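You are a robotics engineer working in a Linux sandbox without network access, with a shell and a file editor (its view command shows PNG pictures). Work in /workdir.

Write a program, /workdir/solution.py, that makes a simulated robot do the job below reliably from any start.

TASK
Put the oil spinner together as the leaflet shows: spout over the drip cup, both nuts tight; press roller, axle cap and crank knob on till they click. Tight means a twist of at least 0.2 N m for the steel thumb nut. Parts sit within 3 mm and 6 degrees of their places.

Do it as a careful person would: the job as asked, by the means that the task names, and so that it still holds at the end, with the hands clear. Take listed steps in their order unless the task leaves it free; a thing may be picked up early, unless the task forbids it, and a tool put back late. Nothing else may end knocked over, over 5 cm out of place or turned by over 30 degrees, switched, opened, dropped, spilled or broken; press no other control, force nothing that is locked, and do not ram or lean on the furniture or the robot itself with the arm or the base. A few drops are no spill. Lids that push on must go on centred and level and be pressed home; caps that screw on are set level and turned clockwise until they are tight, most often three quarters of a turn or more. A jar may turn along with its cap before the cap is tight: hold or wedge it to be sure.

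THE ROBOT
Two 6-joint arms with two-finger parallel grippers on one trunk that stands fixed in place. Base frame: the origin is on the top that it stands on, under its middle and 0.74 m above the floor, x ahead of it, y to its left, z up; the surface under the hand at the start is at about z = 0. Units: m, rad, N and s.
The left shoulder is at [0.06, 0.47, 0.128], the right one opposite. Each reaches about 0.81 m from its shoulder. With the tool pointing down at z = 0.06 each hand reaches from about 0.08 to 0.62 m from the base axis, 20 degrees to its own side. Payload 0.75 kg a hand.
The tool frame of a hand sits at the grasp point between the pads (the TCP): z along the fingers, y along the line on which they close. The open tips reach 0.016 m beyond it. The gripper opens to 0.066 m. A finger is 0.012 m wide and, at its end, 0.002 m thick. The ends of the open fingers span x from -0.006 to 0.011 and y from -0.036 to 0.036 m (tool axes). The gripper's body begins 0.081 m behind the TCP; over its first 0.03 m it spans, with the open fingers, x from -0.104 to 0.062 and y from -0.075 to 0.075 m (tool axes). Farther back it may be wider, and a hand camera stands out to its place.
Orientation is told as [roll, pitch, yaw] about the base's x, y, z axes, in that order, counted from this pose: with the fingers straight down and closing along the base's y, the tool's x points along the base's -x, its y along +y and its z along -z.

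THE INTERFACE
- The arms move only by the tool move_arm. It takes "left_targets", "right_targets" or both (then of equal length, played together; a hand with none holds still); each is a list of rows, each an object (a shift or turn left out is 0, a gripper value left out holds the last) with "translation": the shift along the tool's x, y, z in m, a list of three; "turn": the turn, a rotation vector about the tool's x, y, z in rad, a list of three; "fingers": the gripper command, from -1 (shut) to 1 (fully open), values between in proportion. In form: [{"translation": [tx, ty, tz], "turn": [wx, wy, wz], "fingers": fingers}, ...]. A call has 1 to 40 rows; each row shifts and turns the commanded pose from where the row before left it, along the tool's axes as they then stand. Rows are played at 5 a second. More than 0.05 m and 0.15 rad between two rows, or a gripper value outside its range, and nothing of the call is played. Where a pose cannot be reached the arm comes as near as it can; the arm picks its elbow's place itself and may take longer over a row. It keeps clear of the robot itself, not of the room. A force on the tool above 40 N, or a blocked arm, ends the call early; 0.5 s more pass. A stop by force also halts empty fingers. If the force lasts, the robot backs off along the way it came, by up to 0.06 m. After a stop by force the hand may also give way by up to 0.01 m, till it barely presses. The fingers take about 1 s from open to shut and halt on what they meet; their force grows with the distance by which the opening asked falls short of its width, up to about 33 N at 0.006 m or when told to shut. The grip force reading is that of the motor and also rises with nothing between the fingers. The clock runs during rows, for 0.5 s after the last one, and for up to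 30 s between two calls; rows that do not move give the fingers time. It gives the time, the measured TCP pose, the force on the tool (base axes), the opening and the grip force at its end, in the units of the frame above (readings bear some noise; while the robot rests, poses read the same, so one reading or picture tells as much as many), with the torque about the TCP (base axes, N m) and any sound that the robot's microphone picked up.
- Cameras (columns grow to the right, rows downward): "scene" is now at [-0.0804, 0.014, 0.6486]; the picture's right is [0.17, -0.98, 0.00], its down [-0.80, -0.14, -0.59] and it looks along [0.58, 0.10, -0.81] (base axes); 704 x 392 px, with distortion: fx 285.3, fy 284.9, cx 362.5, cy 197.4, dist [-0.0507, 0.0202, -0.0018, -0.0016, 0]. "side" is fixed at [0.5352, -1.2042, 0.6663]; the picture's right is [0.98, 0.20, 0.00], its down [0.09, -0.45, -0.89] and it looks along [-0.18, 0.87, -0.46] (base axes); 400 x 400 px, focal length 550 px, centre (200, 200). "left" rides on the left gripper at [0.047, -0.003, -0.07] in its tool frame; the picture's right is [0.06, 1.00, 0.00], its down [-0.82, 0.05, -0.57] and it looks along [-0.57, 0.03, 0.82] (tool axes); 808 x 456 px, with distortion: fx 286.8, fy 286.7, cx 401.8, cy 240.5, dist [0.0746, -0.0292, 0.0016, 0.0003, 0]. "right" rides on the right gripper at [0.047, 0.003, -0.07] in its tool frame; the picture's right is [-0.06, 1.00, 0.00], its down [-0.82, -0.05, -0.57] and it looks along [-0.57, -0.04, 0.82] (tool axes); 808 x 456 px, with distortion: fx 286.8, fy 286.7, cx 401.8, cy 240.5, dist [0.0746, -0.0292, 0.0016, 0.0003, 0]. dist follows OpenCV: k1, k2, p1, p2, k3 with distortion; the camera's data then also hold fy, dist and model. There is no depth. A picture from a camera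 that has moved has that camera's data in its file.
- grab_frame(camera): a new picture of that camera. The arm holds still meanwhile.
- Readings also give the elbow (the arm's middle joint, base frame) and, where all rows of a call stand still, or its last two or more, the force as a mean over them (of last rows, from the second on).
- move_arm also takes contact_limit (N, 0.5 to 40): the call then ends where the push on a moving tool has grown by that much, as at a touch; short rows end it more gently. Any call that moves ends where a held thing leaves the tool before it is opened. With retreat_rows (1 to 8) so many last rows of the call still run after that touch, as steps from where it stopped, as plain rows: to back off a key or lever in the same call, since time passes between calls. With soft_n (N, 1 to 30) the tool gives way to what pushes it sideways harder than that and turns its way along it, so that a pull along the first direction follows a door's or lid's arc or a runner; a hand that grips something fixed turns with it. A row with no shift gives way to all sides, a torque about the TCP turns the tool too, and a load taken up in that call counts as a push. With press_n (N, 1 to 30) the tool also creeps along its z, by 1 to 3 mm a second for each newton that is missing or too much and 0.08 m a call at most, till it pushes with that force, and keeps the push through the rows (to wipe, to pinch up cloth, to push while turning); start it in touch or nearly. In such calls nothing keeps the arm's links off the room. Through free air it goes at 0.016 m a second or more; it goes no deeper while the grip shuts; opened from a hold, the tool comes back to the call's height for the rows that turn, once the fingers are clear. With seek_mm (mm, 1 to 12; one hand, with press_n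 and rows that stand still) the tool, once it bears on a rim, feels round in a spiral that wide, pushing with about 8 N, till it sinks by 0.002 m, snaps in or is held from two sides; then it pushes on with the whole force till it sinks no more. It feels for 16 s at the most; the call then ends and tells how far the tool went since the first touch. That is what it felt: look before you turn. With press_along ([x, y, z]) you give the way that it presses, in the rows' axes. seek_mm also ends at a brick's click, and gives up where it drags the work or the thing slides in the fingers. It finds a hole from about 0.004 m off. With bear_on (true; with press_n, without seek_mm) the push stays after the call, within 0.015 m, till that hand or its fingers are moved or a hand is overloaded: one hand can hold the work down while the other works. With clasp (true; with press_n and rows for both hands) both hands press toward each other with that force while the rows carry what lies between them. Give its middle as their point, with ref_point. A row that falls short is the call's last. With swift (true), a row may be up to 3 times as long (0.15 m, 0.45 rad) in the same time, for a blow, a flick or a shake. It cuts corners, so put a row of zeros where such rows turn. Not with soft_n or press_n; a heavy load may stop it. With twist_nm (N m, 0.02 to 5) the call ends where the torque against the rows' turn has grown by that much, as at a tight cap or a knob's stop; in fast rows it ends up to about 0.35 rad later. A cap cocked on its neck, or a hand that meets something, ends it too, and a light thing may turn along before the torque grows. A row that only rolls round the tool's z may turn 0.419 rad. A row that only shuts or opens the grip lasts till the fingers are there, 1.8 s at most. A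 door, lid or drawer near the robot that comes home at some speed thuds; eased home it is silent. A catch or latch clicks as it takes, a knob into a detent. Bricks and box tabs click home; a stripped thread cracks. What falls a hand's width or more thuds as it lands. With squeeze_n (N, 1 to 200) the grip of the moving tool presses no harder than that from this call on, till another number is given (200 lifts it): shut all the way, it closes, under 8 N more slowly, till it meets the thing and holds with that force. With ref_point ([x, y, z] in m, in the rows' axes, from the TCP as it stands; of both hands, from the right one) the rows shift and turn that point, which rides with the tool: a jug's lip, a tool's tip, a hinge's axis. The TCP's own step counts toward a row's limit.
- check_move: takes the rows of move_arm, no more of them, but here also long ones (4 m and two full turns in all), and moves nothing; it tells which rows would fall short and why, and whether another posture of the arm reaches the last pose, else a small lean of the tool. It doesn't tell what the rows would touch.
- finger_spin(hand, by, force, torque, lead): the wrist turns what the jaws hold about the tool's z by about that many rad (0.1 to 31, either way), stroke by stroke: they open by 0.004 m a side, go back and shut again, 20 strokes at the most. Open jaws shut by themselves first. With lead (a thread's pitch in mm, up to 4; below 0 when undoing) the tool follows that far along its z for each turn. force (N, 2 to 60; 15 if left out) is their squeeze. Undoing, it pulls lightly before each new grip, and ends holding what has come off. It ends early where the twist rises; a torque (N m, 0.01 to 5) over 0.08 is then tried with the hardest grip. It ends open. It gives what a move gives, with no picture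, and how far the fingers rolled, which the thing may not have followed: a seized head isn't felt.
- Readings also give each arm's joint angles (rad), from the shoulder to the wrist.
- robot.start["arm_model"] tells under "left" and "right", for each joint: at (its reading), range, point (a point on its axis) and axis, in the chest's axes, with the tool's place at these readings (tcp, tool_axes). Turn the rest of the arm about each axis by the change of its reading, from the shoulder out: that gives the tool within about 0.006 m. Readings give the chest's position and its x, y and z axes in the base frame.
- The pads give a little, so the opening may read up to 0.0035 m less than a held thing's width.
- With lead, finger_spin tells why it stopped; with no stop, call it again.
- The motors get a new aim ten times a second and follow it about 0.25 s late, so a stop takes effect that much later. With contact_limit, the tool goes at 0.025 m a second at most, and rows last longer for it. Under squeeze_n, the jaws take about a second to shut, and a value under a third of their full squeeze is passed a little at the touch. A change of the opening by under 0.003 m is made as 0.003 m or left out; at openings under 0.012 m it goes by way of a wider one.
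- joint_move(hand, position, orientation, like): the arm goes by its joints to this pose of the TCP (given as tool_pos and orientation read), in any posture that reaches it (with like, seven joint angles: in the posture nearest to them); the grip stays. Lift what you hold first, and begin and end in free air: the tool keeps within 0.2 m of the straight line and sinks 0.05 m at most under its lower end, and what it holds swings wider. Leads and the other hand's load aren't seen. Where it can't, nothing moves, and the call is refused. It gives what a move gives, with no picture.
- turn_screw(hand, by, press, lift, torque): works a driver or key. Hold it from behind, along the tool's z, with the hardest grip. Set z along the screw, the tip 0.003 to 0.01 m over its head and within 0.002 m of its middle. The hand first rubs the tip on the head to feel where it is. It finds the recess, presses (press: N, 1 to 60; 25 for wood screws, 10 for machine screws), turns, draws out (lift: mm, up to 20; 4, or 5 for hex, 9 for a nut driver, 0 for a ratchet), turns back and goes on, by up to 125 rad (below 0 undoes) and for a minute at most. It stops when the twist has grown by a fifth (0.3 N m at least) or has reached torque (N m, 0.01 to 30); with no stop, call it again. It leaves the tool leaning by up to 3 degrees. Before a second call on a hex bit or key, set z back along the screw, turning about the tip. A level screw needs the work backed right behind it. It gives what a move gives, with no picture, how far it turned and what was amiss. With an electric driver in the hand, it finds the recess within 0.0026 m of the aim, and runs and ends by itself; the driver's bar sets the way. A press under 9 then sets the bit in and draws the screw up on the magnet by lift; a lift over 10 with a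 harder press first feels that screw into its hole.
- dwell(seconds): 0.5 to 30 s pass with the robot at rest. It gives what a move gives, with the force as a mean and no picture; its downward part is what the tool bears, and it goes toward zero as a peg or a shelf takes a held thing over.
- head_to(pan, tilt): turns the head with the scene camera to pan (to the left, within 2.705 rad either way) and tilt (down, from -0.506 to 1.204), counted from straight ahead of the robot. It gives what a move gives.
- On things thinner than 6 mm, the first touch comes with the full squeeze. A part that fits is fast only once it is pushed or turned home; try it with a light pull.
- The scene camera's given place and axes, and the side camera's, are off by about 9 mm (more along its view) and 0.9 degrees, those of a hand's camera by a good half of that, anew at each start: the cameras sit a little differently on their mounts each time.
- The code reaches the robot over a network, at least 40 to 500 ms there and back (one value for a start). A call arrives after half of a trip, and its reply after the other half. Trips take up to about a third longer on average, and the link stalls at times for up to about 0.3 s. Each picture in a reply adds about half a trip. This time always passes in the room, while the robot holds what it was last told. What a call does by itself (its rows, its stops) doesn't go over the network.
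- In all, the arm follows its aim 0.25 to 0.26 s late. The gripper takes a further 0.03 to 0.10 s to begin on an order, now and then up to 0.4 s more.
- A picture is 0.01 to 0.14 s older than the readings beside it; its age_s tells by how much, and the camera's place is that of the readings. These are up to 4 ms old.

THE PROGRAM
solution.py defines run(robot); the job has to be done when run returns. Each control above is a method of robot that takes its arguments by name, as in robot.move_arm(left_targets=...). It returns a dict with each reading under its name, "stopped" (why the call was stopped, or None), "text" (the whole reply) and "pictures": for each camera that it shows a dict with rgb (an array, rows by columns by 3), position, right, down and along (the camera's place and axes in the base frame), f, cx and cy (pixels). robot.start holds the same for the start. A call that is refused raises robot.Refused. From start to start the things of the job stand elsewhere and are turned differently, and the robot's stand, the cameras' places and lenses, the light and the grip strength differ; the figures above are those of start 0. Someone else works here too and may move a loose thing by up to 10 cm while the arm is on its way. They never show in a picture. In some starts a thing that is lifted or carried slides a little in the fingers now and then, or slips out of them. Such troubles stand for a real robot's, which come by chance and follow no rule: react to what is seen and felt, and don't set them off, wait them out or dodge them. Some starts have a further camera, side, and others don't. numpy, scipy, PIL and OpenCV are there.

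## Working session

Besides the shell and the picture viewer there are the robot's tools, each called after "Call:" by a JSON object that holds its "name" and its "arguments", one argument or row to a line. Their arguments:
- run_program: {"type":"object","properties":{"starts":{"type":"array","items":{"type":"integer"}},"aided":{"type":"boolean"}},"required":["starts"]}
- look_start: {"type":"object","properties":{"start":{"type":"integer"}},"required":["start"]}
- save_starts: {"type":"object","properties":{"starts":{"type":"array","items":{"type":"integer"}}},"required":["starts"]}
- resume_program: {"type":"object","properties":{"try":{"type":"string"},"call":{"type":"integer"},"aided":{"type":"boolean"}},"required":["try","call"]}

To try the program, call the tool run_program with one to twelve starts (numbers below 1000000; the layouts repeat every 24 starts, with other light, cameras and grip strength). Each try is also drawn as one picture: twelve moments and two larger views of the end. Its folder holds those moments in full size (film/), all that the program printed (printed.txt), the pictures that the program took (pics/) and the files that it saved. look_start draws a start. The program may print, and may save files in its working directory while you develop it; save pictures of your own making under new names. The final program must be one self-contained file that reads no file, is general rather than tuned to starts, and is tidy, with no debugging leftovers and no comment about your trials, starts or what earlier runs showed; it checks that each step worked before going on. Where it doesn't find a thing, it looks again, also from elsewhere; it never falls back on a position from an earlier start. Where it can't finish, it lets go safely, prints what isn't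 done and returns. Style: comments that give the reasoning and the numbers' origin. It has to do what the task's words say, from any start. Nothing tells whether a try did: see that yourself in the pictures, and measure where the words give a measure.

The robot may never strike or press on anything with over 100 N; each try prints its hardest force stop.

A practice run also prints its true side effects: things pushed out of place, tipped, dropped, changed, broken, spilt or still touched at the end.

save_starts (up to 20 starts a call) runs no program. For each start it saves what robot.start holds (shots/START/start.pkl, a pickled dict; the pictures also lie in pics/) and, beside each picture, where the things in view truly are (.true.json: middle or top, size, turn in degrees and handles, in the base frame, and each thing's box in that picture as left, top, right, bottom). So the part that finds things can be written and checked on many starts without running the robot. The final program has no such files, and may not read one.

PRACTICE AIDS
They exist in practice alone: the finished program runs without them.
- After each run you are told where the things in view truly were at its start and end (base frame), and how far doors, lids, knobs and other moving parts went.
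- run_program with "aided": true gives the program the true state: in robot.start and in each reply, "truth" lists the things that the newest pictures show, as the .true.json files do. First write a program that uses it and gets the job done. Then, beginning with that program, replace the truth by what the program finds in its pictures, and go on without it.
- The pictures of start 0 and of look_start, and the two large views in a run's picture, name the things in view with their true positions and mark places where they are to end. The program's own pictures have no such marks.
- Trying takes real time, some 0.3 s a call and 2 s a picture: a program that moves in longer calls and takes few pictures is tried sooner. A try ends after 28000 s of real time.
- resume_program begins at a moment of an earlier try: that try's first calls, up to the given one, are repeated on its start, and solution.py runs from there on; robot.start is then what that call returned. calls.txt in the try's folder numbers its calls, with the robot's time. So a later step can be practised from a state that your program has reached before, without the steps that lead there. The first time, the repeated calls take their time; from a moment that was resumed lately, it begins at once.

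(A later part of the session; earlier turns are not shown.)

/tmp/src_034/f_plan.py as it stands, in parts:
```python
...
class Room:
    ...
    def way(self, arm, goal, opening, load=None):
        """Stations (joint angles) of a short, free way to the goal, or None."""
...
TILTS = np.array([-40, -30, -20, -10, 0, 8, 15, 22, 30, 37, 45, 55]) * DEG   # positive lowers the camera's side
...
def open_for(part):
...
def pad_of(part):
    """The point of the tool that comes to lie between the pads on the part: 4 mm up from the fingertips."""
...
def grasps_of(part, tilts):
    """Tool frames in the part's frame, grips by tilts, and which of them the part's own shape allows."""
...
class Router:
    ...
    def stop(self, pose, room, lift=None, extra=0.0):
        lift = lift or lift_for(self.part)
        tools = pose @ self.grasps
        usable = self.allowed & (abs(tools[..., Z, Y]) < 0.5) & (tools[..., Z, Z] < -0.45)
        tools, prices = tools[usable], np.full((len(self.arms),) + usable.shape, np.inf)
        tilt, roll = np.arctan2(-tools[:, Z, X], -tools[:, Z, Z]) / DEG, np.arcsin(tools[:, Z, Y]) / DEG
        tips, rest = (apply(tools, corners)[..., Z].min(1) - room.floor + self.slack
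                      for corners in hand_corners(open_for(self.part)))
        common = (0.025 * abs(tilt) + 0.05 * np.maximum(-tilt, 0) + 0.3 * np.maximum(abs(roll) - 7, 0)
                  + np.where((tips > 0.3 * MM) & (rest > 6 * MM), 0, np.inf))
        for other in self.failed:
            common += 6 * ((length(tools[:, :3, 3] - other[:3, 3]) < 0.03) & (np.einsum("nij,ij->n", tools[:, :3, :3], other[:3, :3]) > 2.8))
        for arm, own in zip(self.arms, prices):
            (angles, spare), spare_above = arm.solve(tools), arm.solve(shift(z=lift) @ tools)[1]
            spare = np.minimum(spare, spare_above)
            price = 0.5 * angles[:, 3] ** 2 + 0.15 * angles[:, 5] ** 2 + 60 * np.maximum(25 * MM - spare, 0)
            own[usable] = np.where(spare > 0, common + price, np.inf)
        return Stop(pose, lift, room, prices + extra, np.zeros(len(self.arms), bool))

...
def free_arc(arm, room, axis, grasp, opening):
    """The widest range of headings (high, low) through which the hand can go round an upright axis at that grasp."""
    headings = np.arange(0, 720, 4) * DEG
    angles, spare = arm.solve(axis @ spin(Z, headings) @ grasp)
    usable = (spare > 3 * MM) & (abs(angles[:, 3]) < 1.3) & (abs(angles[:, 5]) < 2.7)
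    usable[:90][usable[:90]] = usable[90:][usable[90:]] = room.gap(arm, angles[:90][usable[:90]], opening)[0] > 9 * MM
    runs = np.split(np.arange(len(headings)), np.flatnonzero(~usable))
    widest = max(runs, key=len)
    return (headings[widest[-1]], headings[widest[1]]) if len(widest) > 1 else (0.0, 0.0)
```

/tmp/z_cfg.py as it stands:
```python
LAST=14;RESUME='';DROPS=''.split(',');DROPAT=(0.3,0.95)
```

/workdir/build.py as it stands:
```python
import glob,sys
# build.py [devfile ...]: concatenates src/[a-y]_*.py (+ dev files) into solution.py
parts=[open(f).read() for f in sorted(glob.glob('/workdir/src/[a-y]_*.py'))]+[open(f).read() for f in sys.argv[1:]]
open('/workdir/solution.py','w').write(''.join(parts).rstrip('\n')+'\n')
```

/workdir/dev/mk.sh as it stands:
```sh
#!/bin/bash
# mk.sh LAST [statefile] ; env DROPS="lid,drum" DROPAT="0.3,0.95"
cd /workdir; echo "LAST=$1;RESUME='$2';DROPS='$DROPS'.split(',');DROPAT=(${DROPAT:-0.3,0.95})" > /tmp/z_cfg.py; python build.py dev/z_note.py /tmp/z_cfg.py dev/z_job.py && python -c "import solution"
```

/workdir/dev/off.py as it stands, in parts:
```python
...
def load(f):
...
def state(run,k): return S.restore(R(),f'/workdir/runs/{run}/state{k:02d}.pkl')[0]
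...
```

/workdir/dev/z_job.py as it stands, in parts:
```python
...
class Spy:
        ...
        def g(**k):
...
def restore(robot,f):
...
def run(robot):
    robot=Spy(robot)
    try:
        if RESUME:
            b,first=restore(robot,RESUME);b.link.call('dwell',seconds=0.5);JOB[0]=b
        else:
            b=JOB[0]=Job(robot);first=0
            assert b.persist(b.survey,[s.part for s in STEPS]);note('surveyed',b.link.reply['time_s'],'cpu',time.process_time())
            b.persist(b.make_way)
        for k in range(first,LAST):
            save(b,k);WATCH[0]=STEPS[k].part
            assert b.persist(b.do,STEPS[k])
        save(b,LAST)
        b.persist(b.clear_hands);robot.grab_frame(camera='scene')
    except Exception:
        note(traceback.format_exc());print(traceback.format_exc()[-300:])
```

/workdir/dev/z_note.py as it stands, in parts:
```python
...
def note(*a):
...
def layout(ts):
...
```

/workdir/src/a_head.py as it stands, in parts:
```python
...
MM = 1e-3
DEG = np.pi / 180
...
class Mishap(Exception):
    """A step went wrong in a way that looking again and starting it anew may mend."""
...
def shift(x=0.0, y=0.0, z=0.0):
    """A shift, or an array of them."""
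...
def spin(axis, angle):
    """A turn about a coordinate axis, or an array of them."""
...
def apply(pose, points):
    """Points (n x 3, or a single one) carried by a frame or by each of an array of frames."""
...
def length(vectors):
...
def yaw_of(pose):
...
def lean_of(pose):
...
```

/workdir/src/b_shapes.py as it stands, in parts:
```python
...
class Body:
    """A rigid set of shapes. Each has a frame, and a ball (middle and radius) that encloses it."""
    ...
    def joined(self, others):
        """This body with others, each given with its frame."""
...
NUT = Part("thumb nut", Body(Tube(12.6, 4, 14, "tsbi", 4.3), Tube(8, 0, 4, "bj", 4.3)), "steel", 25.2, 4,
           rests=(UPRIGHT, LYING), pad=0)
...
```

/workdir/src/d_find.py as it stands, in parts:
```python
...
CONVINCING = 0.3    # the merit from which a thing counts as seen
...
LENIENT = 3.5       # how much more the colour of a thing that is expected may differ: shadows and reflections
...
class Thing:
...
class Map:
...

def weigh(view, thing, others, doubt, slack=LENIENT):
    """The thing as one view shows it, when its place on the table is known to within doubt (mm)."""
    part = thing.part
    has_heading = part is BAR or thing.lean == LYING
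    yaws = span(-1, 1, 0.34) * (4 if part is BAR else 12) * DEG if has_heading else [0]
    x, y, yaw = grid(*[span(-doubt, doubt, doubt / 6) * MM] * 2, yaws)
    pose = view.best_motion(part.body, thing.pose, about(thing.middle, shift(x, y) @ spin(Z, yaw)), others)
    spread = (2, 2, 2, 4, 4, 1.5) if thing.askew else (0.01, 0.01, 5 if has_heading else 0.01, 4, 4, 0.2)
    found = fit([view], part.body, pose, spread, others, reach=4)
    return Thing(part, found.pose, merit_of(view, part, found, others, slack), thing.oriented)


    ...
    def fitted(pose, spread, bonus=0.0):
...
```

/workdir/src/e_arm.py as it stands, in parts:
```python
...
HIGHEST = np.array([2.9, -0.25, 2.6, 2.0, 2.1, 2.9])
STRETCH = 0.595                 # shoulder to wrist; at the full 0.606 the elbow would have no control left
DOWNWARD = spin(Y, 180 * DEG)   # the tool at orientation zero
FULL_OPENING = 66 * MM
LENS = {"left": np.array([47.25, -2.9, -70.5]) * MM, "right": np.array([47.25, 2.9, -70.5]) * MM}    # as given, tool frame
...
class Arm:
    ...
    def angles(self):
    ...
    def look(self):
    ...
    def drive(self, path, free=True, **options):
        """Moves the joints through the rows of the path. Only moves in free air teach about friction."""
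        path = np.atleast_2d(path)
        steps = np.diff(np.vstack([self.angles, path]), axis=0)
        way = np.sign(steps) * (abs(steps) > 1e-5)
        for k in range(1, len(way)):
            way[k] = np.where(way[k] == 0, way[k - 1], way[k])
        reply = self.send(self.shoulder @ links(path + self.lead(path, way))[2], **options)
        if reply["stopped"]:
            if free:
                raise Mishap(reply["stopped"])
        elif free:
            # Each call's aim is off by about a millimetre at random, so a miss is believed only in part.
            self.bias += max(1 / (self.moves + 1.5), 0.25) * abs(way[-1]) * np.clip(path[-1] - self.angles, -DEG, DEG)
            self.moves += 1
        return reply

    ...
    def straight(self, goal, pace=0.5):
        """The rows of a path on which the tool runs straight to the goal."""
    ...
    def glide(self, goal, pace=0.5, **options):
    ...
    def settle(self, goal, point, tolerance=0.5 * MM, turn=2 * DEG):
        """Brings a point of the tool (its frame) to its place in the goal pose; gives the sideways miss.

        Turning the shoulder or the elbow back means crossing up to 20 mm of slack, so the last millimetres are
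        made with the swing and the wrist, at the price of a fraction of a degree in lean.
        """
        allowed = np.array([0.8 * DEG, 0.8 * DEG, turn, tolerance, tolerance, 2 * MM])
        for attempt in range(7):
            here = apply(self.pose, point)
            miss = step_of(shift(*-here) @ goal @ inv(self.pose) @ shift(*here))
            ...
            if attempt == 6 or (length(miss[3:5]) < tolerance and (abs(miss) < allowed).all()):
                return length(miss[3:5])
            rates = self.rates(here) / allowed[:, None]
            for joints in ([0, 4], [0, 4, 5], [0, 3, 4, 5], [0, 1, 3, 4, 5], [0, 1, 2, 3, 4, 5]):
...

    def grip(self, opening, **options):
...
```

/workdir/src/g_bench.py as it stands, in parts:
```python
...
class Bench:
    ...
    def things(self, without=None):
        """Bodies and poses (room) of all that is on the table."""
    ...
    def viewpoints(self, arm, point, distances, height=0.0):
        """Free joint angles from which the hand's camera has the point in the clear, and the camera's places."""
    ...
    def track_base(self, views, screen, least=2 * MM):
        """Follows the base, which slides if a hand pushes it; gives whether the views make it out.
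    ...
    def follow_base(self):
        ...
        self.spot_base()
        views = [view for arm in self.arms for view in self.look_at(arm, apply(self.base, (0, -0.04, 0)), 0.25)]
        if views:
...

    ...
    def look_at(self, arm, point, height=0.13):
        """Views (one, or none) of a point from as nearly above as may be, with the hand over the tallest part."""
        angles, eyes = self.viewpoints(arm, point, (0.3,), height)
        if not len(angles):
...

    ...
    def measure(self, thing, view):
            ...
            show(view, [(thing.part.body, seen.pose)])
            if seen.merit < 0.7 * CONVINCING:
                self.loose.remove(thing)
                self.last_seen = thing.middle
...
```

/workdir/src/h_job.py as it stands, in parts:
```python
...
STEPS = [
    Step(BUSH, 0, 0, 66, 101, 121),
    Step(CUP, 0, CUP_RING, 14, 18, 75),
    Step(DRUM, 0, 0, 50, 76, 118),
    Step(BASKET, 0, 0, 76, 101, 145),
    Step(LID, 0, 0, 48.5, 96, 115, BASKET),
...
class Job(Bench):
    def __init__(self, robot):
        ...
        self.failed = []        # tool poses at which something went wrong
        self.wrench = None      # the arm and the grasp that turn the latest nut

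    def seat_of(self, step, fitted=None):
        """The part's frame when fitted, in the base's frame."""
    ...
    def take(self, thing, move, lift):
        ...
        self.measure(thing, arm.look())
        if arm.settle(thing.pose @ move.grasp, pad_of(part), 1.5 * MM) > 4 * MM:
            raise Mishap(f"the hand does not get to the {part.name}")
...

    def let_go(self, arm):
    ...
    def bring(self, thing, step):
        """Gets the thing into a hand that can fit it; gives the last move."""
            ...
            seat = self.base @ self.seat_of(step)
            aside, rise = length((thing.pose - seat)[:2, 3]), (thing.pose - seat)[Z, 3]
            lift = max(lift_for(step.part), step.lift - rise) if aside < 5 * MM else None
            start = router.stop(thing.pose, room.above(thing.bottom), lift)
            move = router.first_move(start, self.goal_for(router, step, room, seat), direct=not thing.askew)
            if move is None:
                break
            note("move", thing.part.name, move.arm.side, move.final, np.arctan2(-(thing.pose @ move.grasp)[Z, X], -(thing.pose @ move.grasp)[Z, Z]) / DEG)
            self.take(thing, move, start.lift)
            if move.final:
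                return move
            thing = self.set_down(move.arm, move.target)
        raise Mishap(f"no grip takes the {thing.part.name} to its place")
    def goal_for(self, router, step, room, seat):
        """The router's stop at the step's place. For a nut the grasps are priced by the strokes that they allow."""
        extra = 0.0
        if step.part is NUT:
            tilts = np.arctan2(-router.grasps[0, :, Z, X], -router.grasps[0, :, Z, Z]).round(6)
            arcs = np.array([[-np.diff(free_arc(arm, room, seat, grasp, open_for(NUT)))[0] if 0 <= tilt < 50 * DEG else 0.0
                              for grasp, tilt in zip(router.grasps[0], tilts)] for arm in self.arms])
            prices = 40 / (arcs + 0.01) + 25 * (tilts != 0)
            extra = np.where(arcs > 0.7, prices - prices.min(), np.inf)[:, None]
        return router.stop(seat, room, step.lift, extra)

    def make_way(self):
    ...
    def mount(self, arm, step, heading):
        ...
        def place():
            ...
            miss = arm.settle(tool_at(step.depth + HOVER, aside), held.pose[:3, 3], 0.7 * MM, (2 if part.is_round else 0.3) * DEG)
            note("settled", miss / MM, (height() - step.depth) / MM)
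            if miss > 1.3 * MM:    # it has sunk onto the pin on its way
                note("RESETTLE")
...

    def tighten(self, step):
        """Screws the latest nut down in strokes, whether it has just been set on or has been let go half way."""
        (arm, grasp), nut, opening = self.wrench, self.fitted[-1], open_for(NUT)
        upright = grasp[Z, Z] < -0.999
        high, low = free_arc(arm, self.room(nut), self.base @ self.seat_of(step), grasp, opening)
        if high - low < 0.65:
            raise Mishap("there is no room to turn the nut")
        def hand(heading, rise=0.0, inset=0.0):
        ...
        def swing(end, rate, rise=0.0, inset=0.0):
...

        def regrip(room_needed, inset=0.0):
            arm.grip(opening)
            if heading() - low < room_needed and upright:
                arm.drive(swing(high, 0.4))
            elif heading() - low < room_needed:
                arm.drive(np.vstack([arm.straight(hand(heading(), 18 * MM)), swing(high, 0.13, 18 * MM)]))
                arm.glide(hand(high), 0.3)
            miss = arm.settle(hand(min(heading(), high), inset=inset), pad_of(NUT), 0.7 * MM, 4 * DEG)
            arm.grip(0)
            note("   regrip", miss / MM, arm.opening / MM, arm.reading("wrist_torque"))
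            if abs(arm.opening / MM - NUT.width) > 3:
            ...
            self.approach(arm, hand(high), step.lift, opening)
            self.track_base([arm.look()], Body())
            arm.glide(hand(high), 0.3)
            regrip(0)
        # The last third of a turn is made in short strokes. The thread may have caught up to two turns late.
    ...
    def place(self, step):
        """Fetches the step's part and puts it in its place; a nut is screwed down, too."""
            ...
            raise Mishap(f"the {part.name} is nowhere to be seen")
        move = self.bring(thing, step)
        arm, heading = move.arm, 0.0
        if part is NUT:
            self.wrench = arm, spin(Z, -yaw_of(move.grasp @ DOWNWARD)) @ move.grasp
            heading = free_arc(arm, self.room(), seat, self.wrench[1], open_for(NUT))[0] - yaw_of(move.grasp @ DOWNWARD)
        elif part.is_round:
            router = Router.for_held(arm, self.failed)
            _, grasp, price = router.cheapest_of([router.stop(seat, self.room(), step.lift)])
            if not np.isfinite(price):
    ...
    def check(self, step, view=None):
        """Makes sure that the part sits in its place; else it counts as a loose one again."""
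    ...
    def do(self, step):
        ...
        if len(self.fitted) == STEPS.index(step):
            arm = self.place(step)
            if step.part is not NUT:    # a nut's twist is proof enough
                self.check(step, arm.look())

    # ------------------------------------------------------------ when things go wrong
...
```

```bash
cd /workdir && python - <<'E'
import sys;sys.path.insert(0,'/tmp');from ed import sub
# settle gives the whole miss
sub('src/e_arm.py','''to its place in the goal pose; gives the sideways miss.''','''to its place in the goal pose; gives the miss (room).''')
sub('src/e_arm.py','''                return length(miss[3:5])''','''                return miss[3:]''')
sub('src/e_arm.py','''            self.bias += max(1 / (self.moves + 1.5), 0.25) * abs(way[-1]) * np.clip(path[-1] - self.angles, -DEG, DEG)
''','''            miss = abs(way[-1]) * np.clip(path[-1] - self.angles, -DEG, DEG)
            self.bias = np.clip(self.bias + max(1 / (self.moves + 1.5), 0.25) * miss, -1.3 * DEG, 1.3 * DEG)
''')
sub('src/e_arm.py','''STRETCH = 0.595                 # shoulder to wrist; at the full 0.606 the elbow would have no control left
''','''STRETCH = 0.595                 # shoulder to wrist; at the full 0.606 the elbow would have no control left
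SUPPLE = 15 * MM                # the spare reach for fine work; it leaves the elbow bent by 34 degrees
''')
sub('src/f_plan.py','''    usable = (spare > 3 * MM) & (abs(angles[:, 3]) < 1.3)''','''    usable = (spare > SUPPLE) & (abs(angles[:, 3]) < 1.3)''')
sub('src/f_plan.py','''60 * np.maximum(25 * MM - spare, 0)''','''np.maximum(2 - spare / SUPPLE, 0) ** 2''')
sub('src/g_bench.py','''self.viewpoints(arm, point, (0.3,), height)''','''self.viewpoints(arm, point, (max(0.3, height + 0.14),), height)''')
sub('src/g_bench.py','''apply(self.base, (0, -0.04, 0)), 0.25)]''','''apply(self.base, (0, -0.04, 0)), 0.23)]''')
sub('src/g_bench.py','''            if seen.merit < 0.7 * CONVINCING:
''','''            # The farther off the best fit lies, the likelier it is one to a shadow.
            if seen.merit < CONVINCING * (0.7 + length(seen.middle - thing.middle) / (10 * MM)):
''')
sub('src/h_job.py','''        if arm.settle(thing.pose @ move.grasp, pad_of(part), 1.5 * MM) > 4 * MM:''','''        if length(arm.settle(thing.pose @ move.grasp, pad_of(part), 1.5 * MM)) > 4.5 * MM:''')
sub('src/h_job.py','''            if miss > 1.3 * MM:''','''            if length(miss[:2]) > 1.3 * MM:''')
sub('src/h_job.py','''note("settled", miss / MM,''','''note("settled", length(miss[:2]) / MM,''')
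sub('src/h_job.py','''        self.wrench = None      # the arm and the grasp that turn the latest nut
''','')
sub('src/h_job.py','''        """The router's stop at the step's place. For a nut the grasps are priced by the strokes that they allow."""
        extra = 0.0
        if step.part is NUT:
            tilts = np.arctan2(-router.grasps[0, :, Z, X], -router.grasps[0, :, Z, Z]).round(6)
            arcs = np.array([[-np.diff(free_arc(arm, room, seat, grasp, open_for(NUT)))[0] if 0 <= tilt < 50 * DEG else 0.0
                              for grasp, tilt in zip(router.grasps[0], tilts)] for arm in self.arms])
            prices = 40 / (arcs + 0.01) + 25 * (tilts != 0)
            extra = np.where(arcs > 0.7, prices - prices.min(), np.inf)[:, None]
        return router.stop(seat, room, step.lift, extra)
''','''        """The router's stop at the step's place."""
        extra = self.wrench_prices(router.grasps[0], room, seat)[:, None] if step.part is NUT else 0.0
        return router.stop(seat, room, step.lift, extra)

    def wrench_prices(self, grasps, room, seat):
        """For each arm and grasp of a nut, a price for the strokes that it takes. An upright hand only has to roll."""
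        tilts = np.arctan2(-grasps[:, Z, X], -grasps[:, Z, Z]).round(6)
        arcs = np.array([[-np.diff(free_arc(arm, room, seat, grasp, open_for(NUT)))[0] if 0 <= tilt < 50 * DEG else 0.0
                          for grasp, tilt in zip(grasps, tilts)] for arm in self.arms])
        prices = 40 / (arcs + 0.01) + 25 * (tilts != 0)
        return np.where(arcs > 0.7, prices - prices.min(), np.inf)
''')
sub('src/h_job.py','''    def tighten(self, step):
        """Screws the latest nut down in strokes, whether it has just been set on or has been let go half way."""
        (arm, grasp), nut, opening = self.wrench, self.fitted[-1], open_for(NUT)
        upright = grasp[Z, Z] < -0.999
        high, low = free_arc(arm, self.room(nut), self.base @ self.seat_of(step), grasp, opening)
''','''    def tighten(self, step, arm=None, grasp=None):
        """Screws the latest nut down in strokes: the one that the arm has just set on, or one let go half way."""
        nut, opening = self.fitted[-1], open_for(NUT)
        room, seat = self.room(nut), self.base @ self.seat_of(step)
        if arm is None:
            grasps = grasps_of(NUT, TILTS)[0][0]
            number, tilt = divmod(self.wrench_prices(grasps, room, seat).argmin(), len(grasps))
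            arm, grasp = self.arms[number], grasps[tilt]
        upright = grasp[Z, Z] < -0.999
        high, low = free_arc(arm, room, seat, grasp, opening)
''')
sub('src/h_job.py','''        def regrip(room_needed, inset=0.0):
            arm.grip(opening)
            if heading() - low < room_needed and upright:
                arm.drive(swing(high, 0.4))
            elif heading() - low < room_needed:
                arm.drive(np.vstack([arm.straight(hand(heading(), 18 * MM)), swing(high, 0.13, 18 * MM)]))
                arm.glide(hand(high), 0.3)
            miss = arm.settle(hand(min(heading(), high), inset=inset), pad_of(NUT), 0.7 * MM, 4 * DEG)
            arm.grip(0)
''','''        def sight_nut():
            """The strokes of a tilted hand can drag the base along."""
            view, others = arm.look(), Body().joined(self.things(nut))
            seen = weigh(view, Thing(NUT, self.base @ nut.pose), others, 3, height=1)
            note("   nut", seen.merit, (seen.pose - self.base @ nut.pose)[:3, 3] / MM)
            if seen.merit < 0.7 * CONVINCING:
                raise Mishap("the nut is not to be seen on its stud")
            self.base = shift(*0.7 * (seen.pose - self.base @ nut.pose)[:2, 3]) @ self.base

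        def regrip(room_needed, inset=0.0):
            arm.grip(opening)
            if heading() - low < room_needed and upright:
                arm.drive(swing(high, 0.4))
            elif heading() - low < room_needed:
                arm.drive(np.vstack([arm.straight(hand(heading(), 18 * MM)), swing(high, 0.13, 18 * MM)]))
                sight_nut()
                arm.glide(hand(high), 0.3)
            for _ in range(3):
                miss = arm.settle(hand(min(heading(), high), inset=inset), pad_of(NUT), 0.7 * MM, 4 * DEG)
                if length(miss) < 3 * MM:
                    break
            else:
                raise Mishap("the hand does not get to the nut")
            arm.grip(0)
''')
sub('src/h_job.py','''            self.track_base([arm.look()], Body())
            arm.glide(hand(high), 0.3)
''','''            sight_nut()
            arm.glide(hand(high), 0.3)
''')
sub('src/d_find.py','''def weigh(view, thing, others, doubt, slack=LENIENT):
    """The thing as one view shows it, when its place on the table is known to within doubt (mm)."""''','''def weigh(view, thing, others, doubt, slack=LENIENT, height=0.2):
    """The thing as one view shows it, when its place is known to within doubt, and its height as given (mm)."""''')
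sub('src/d_find.py','''5 if has_heading else 0.01, 4, 4, 0.2)''','''5 if has_heading else 0.01, 4, 4, height)''')
sub('src/h_job.py','''        move = self.bring(thing, step)
        arm, heading = move.arm, 0.0
        if part is NUT:
            self.wrench = arm, spin(Z, -yaw_of(move.grasp @ DOWNWARD)) @ move.grasp
            heading = free_arc(arm, self.room(), seat, self.wrench[1], open_for(NUT))[0] - yaw_of(move.grasp @ DOWNWARD)
''','''        aside, rise = length((thing.pose - seat)[:2, 3]), (thing.pose - seat)[Z, 3]
        if part is NUT and aside < 6 * MM and -10 * MM < rise < 1.5 * MM and lean_of(thing.pose) < 10 * DEG:
            self.loose.remove(thing)    # it is on its thread after all, and must not be pulled at
            self.fitted.append(Thing(part, shift(z=rise) @ self.seat_of(step)))
            return self.tighten(step)
        move = self.bring(thing, step)
        arm, heading = move.arm, 0.0
        wrench = spin(Z, -yaw_of(move.grasp @ DOWNWARD)) @ move.grasp
        if part is NUT:
            heading = free_arc(arm, self.room(), seat, wrench, open_for(NUT))[0] - yaw_of(move.grasp @ DOWNWARD)
''')
sub('src/h_job.py','''        if part is NUT:
            self.tighten(step)
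        else:
            self.let_go(arm)
        return arm
''','''        if part is NUT:    # its twist is proof enough that it sits
            self.tighten(step, arm, wrench)
        else:
            self.let_go(arm)
            self.check(step, arm.look())
''')
sub('src/h_job.py','''            arm = self.place(step)
            if step.part is not NUT:    # a nut's twist is proof enough
                self.check(step, arm.look())
''','''            self.place(step)
''')
E
dev/mk.sh 14; cat > /tmp/arcs.py <<'E'
exec(open('/workdir/dev/off.py').read())
for run in ('036_start9','036_start10','031_start5','031_start7','031_start6','031_start8','036_start11','028_start2','028_start3','028_start4','031_start25'):
  for k in (8,9):
    j=state(run,k);seat=j.base@j.seat_of(STEPS[k]);g=grasps_of(NUT,TILTS)[0][0];room=j.room()
    p=j.wrench_prices(g,room,seat);a,t=divmod(p.argmin(),len(g))
    print(run,k,j.arms[a].side,round(TILTS[t]/DEG),np.array([-np.diff(free_arc(j.arms[a],room,seat,x,open_for(NUT)))[0] for x in g[4:]]))
E
python /tmp/arcs.py
```

```text
036_start9 8 left 0 [5.31 5.31 5.31 4.68 4.19 4.05 3.91 1.75]
036_start9 9 right 45 [-0.   -0.   -0.    1.19  1.75  2.02  2.23  2.37]
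036_start10 8 left 0 [5.31 4.82 3.91 3.63 3.49 3.42 3.42 1.54]
036_start10 9 left 37 [-0.   -0.   -0.   -0.    0.98  1.54  0.77  0.84]
031_start5 8 left 0 [5.31 5.24 5.24 5.17 5.17 5.1  4.61 1.61]
031_start5 9 left 37 [-0.    2.23  2.65  2.79  2.86  2.93  1.12  1.12]
031_start7 8 right 0 [5.31 5.31 5.24 5.24 4.82 4.4  4.12 1.82]
031_start7 9 left 0 [5.38 5.24 5.24 5.24 5.24 5.1  3.91 1.88]
031_start6 8 left 0 [5.31 5.31 5.31 4.96 4.4  4.12 3.98 1.75]
031_start6 9 right 0 [5.31 4.19 3.63 3.42 3.42 3.35 3.07 1.47]
031_start8 8 left 0 [5.38 5.31 5.24 5.17 4.47 4.19 3.91 1.75]
031_start8 9 right 0 [5.38 3.63 3.35 3.35 3.21 3.21 3.07 1.47]
036_start11 8 left 0 [5.38 5.24 5.24 5.24 5.24 4.68 4.33 1.88]
036_start11 9 right 0 [5.38 5.31 4.26 3.84 3.7  3.56 3.35 1.61]
028_start2 8 left 0 [5.31 5.31 5.31 4.96 4.33 4.05 3.84 1.82]
028_start2 9 right 0 [5.31 3.35 3.21 3.14 3.14 3.14 3.07 1.4 ]
028_start3 8 left 0 [5.31 3.84 3.49 3.35 3.28 3.28 3.28 1.47]
028_start3 9 right 0 [5.38 5.24 5.24 5.24 4.61 4.26 3.35 1.82]
028_start4 8 left 0 [5.38 5.24 5.24 5.24 5.24 5.03 4.47 1.95]
028_start4 9 right 0 [5.31 5.31 5.31 4.68 4.19 4.05 3.63 1.75]
031_start25 8 left 0 [5.38 5.24 5.24 5.24 4.96 4.54 4.19 1.82]
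031_start25 9 right 0 [5.31 5.31 5.31 5.31 4.89 4.47 3.63 1.82]
```

```bash
cd /workdir && cat > /tmp/arcs2.py <<'E'
exec(open('/workdir/dev/off.py').read())
import json
for s in range(12):
    fs=glob.glob(f'/workdir/shots/{s}/pics/*scene*.true.json')+glob.glob(f'/workdir/shots/{s}/*scene*.true.json')
    if not fs: continue
    d=json.load(open(fs[0]));d=d if isinstance(d,list) else d.get('things',d)
    b,l,th=layout(d);print(s,b[:2,3],round(yaw_of(b)/DEG),'posts',apply(b,[(-.112,0,0),(.112,0,0)])[:,:2].round(3).tolist(),l[:2,3] if l is not None else None)
j=state('036_start10',9);j.loose=[];g=grasps_of(NUT,TILTS)[0][0]
for x,y,yaw in ((0.40,0,0),(0.41,0.0,0),(0.42,0,0),(0.40,0.03,20),(0.40,-0.04,20),(0.44,0.0,90),(0.45,0.08,-80),(0.45,0.11,-90),(0.47,0.11,-90)):
    j.base=shift(x,y)@spin(Z,yaw*DEG);seat=j.base@j.seat_of(STEPS[9]);room=j.room()
    p=j.wrench_prices(g,room,seat);a,t=divmod(p.argmin(),len(g))
    print(seat[:2,3],j.arms[a].side,round(TILTS[t]/DEG),np.array([-np.diff(free_arc(j.arms[a],room,seat,x,open_for(NUT)))[0] for x in g[4:]]))
E
python /tmp/arcs2.py
```

```text
0 [0.37 0.03] -88 posts [[0.362, 0.146], [0.37, -0.078]] [ 0.54 -0.01]
1 [0.29 0.  ] -90 posts [[0.293, 0.114], [0.293, -0.11]] [ 0.54 -0.01]
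2 [0.38 0.05] -90 posts [[0.375, 0.162], [0.375, -0.062]] [ 0.54 -0.01]
3 [ 0.38 -0.05] -90 posts [[0.375, 0.062], [0.375, -0.162]] [ 0.54 -0.11]
4 [0.28 0.05] -90 posts [[0.275, 0.162], [0.275, -0.062]] [ 0.44 -0.01]
5 [0.26 0.07] -20 posts [[0.151, 0.106], [0.361, 0.029]] [ 0.53 -0.01]
6 [0.38 0.03] -88 posts [[0.381, 0.137], [0.389, -0.087]] [ 0.54 -0.01]
7 [0.25 0.03] 90 posts [[0.254, -0.083], [0.254, 0.141]] [ 0.54 -0.01]
8 [0.38 0.03] -89 posts [[0.374, 0.147], [0.378, -0.077]] [ 0.54 -0.01]
9 [0.44 0.07] -82 posts [[0.428, 0.186], [0.459, -0.036]] [ 0.54 -0.01]
10 [0.38 0.02] 2 posts [[0.269, 0.02], [0.493, 0.028]] [ 0.54 -0.01]
11 [0.32 0.05] -90 posts [[0.325, 0.162], [0.325, -0.062]] [ 0.49 -0.01]
[0.51 0.  ] left -40 [-0.   -0.   -0.   -0.   -0.    0.63  0.49  0.63]
[0.52 0.  ] left -40 [-0.   -0.   -0.   -0.   -0.    0.35  0.35  0.56]
[0.53 0.  ] left -40 [-0.   -0.   -0.   -0.   -0.   -0.    0.28  0.49]
[0.51 0.07] left 37 [-0.   -0.   -0.    0.49  1.47  1.82  1.12  1.19]
[ 0.51 -0.  ] left 45 [-0.   -0.   -0.   -0.   -0.    0.77  0.84  1.05]
[0.44 0.11] left 22 [-0.    2.79  2.93  3.    3.    3.    2.86  1.4 ]
[ 0.47 -0.03] right 45 [-0.   -0.   -0.    0.28  1.4   1.82  2.02  1.05]
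[ 0.45 -0.  ] right 45 [-0.   -0.   -0.   -0.    1.26  1.68  1.95  2.09]
[ 0.47 -0.  ] right 45 [-0.   -0.   -0.   -0.    0.77  1.4   1.75  1.95]
```

```bash
cd /workdir && python - <<'E'
import sys;sys.path.insert(0,'/tmp');from ed import sub
sub('src/f_plan.py','''    usable = (spare > SUPPLE) & (abs(angles[:, 3]) < 1.3)''','''    usable = (spare > 0) & (abs(angles[:, 3]) < 1.3)''')
sub('src/f_plan.py','''    runs = np.split(np.arange(len(headings)), np.flatnonzero(~usable))
    widest = max(runs, key=len)
''','''    for least in np.array([1, 0.75, 0.5, 0.25]) * SUPPLE:    # the arm stretches further only to make up a radian
        widest = max(np.split(np.arange(len(headings)), np.flatnonzero(~usable | (spare < least))), key=len)
        if len(widest) > 15:
            break
''')
E
dev/mk.sh 14; python /tmp/arcs2.py | tail -9; grep "==== step 9" runs/036_start9/log.txt runs/036_start10/log.txt; dev/mk.sh 14 /workdir/runs/036_start9/state09.pkl
```

```text
[0.51 0.  ] left 37 [-0.   -0.   -0.   -0.   -0.    1.05  0.56  0.7 ]
[0.52 0.  ] left 37 [-0.   -0.   -0.   -0.   -0.    0.84  0.49  0.63]
[0.53 0.  ] left -40 [-0.   -0.   -0.   -0.   -0.    0.56  0.42  0.63]
[0.51 0.07] left 37 [-0.   -0.   -0.    1.19  1.47  1.82  1.12  1.19]
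[ 0.51 -0.  ] right 37 [-0.   -0.   -0.   -0.    0.07  1.05  0.28  0.42]
[0.44 0.11] left 0 [5.31 2.79 2.93 3.   3.   3.   2.86 1.4 ]
[ 0.47 -0.03] right 45 [-0.   -0.   -0.    1.05  1.4   1.82  2.02  1.05]
[ 0.45 -0.  ] right 45 [-0.   -0.   -0.    0.63  1.26  1.68  1.95  2.09]
[ 0.47 -0.  ] right 45 [-0.   -0.   -0.   -0.    0.98  1.4   1.75  1.95]
runs/036_start9/log.txt:==== step 9 call 348 time 627.20 cpu 60.51
runs/036_start10/log.txt:==== step 9 call 394 time 680.40 cpu 77.52
```

```bash
cd /workdir && python - <<'E'
import sys;sys.path.insert(0,'/tmp');from ed import sub
sub('dev/z_job.py','''            b,first=restore(robot,RESUME);''','''            best=min(RESUME.split(','),key=lambda f:abs(restore(robot,f)[0].link.reply['time_s']-robot.start['time_s']));note(best)
            b,first=restore(robot,best);''')
E
dev/mk.sh 14 /workdir/runs/036_start9/state09.pkl,/workdir/runs/036_start10/state09.pkl
```

```text
(no output)
```

Call:
{"name": "resume_program", "arguments": {
  "try": "036_start9",
  "call": 348,
  "aided": true
}}

```text
start 9: the program ran to its end; ended at 1347 s after 400 calls; force stops 0; side effects: none; picture: runs/037_start9/film.png
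truly, at the start (base frame, m): spinner base middle [0.403, 0.069, 0.084], turned -82.0 degrees; drip cup middle [0.111, -0.074, 0.014], turned -22.0 degrees; bearing bush middle [0.246, -0.04, 0.005], turned 30.0 degrees; spinner drum middle [0.572, 0.307, 0.04], turned 89.0 degrees; spinner basket middle [0.177, 0.208, 0.048], turned -46.0 degrees; spinner lid middle [0.309, 0.477, 0.011], turned -80.0 degrees; spacer sleeve middle [0.424, -0.157, 0.02], turned -120.0 degrees; spacer sleeve middle [0.239, -0.113, 0.02], turned 152.0 degrees; bridge bar middle [0.204, -0.333, 0.021], turned 177.0 degrees; hand wheel middle [0.409, -0.232, 0.013], turned 79.0 degrees; steel thumb nut middle [0.307, -0.273, 0.007], turned -70.0 degrees; steel thumb nut middle [0.519, -0.277, 0.007], turned 82.0 degrees; drive roller middle [0.372, -0.348, 0.009], turned 93.0 degrees; axle cap middle [0.169, -0.2, 0.007], turned 10.0 degrees; crank knob middle [0.48, 0.436, 0.009], turned -170.0 degrees; oil spinner leaflet middle [0.634, -0.01, 0.133], turned -90.0 degrees
truly, at the end (base frame, m): spinner base middle [0.402, 0.068, 0.084], turned -82.0 degrees; drip cup middle [0.335, 0.058, 0.028], turned 47.0 degrees; bearing bush middle [0.442, 0.073, 0.071], turned 52.0 degrees; spinner drum middle [0.43, 0.071, 0.09], turned -83.0 degrees; spinner basket middle [0.442, 0.073, 0.124], turned -38.0 degrees; spinner lid middle [0.442, 0.073, 0.135], turned -116.0 degrees; spacer sleeve middle [0.428, 0.184, 0.128], turned -112.0 degrees; spacer sleeve middle [0.458, -0.038, 0.128], turned 129.0 degrees; bridge bar middle [0.442, 0.073, 0.168], turned -82.0 degrees; hand wheel middle [0.449, 0.022, 0.17], turned -83.0 degrees; steel thumb nut middle [0.458, -0.038, 0.165],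 turned 96.0 degrees; steel thumb nut middle [0.427, 0.184, 0.165], turned -34.0 degrees; drive roller middle [0.442, 0.073, 0.168], turned 130.0 degrees; axle cap middle [0.449, 0.022, 0.187], turned 32.0 degrees; crank knob middle [0.452, -0.007, 0.187], turned -100.0 degrees
Trouble: the hand does not get to the nut.
```

Call:
{"name": "resume_program", "arguments": {
  "try": "036_start10",
  "call": 394,
  "aided": true
}}

```text
start 10: the program ran to its end; ended at 1420 s after 447 calls; force stops 0; side effects: none; picture: runs/038_start10/film.png
truly, at the start (base frame, m): spinner base middle [0.382, -0.017, 0.084], turned 2.0 degrees; drip cup middle [0.093, -0.211, 0.014], turned 156.0 degrees; bearing bush middle [0.606, -0.294, 0.005], turned 151.0 degrees; spinner drum middle [0.482, 0.322, 0.04], turned -172.0 degrees; spinner basket middle [0.281, 0.261, 0.048], turned 141.0 degrees; spinner lid middle [0.272, 0.487, 0.011], turned 49.0 degrees; spacer sleeve middle [0.502, -0.34, 0.02], turned 131.0 degrees; spacer sleeve middle [0.154, -0.146, 0.02], turned -170.0 degrees; bridge bar middle [0.533, -0.4, 0.021], turned -175.0 degrees; hand wheel middle [0.395, -0.242, 0.013], turned -9.0 degrees; steel thumb nut middle [0.314, -0.34, 0.007], turned -125.0 degrees; steel thumb nut middle [0.248, -0.472, 0.007], turned -95.0 degrees; drive roller middle [0.205, -0.194, 0.009], turned 7.0 degrees; axle cap middle [0.215, -0.129, 0.007], turned -28.0 degrees; crank knob middle [0.607, 0.421, 0.009], turned -127.0 degrees; oil spinner leaflet middle [0.634, -0.01, 0.133], turned -90.0 degrees
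truly, at the end (base frame, m): spinner base middle [0.382, -0.014, 0.084], turned 3.0 degrees; drip cup middle [0.385, -0.08, 0.028], turned 173.0 degrees; bearing bush middle [0.38, 0.028, 0.071], turned 100.0 degrees; spinner drum middle [0.381, 0.014, 0.09], turned 3.0 degrees; spinner basket middle [0.38, 0.028, 0.124], turned 132.0 degrees; spinner lid middle [0.381, 0.027, 0.135], turned -79.0 degrees; spacer sleeve middle [0.492, 0.033, 0.128], turned 57.0 degrees; spacer sleeve middle [0.269, 0.023, 0.128], turned -136.0 degrees; bridge bar middle [0.38, 0.027, 0.168], turned 3.0 degrees; hand wheel middle [0.431, 0.03, 0.17], turned 2.0 degrees; steel thumb nut middle [0.268, 0.022, 0.165], turned 85.0 degrees; steel thumb nut middle [0.492, 0.032, 0.165], turned 78.0 degrees; drive roller middle [0.38, 0.028, 0.168], turned 46.0 degrees; axle cap middle [0.432, 0.029, 0.187], turned -27.0 degrees; crank knob middle [0.46, 0.031, 0.187], turned -179.0 degrees
Trouble: the drive roller does not go all the way down.
```

```bash
cd /workdir && ls && wc -l src/*.py dev/z_*.py && cat dev/mk.sh && ls runs | tail -20
```

```text
build.py
dev
pics
runs
shots
solution.py
src
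start0
   117 src/a_head.py
   266 src/b_shapes.py
   166 src/c_vision.py
   331 src/d_find.py
   257 src/e_arm.py
   331 src/f_plan.py
   340 src/g_bench.py
   617 src/h_job.py
    12 src/i_run.py
    84 dev/z_job.py
    15 dev/z_kp.py
    25 dev/z_note.py
    26 dev/z_nut.py
    17 dev/z_probe.py
    35 dev/z_sweep.py
    28 dev/z_touch.py
    27 dev/z_twist.py
  2694 total
#!/bin/bash
# mk.sh LAST [statefile] ; env DROPS="lid,drum" DROPAT="0.3,0.95"
cd /workdir; echo "LAST=$1;RESUME='$2';DROPS='$DROPS'.split(',');DROPAT=(${DROPAT:-0.3,0.95})" > /tmp/z_cfg.py; python build.py dev/z_note.py /tmp/z_cfg.py dev/z_job.py && python -c "import solution"
030_start7
030_start8
031_start10
031_start11
031_start25
031_start5
031_start6
031_start7
031_start8
031_start9
032_start11
033_start5
034_start5
035_start9
036_start10
036_start11
036_start7
036_start9
037_start9
038_start10
```

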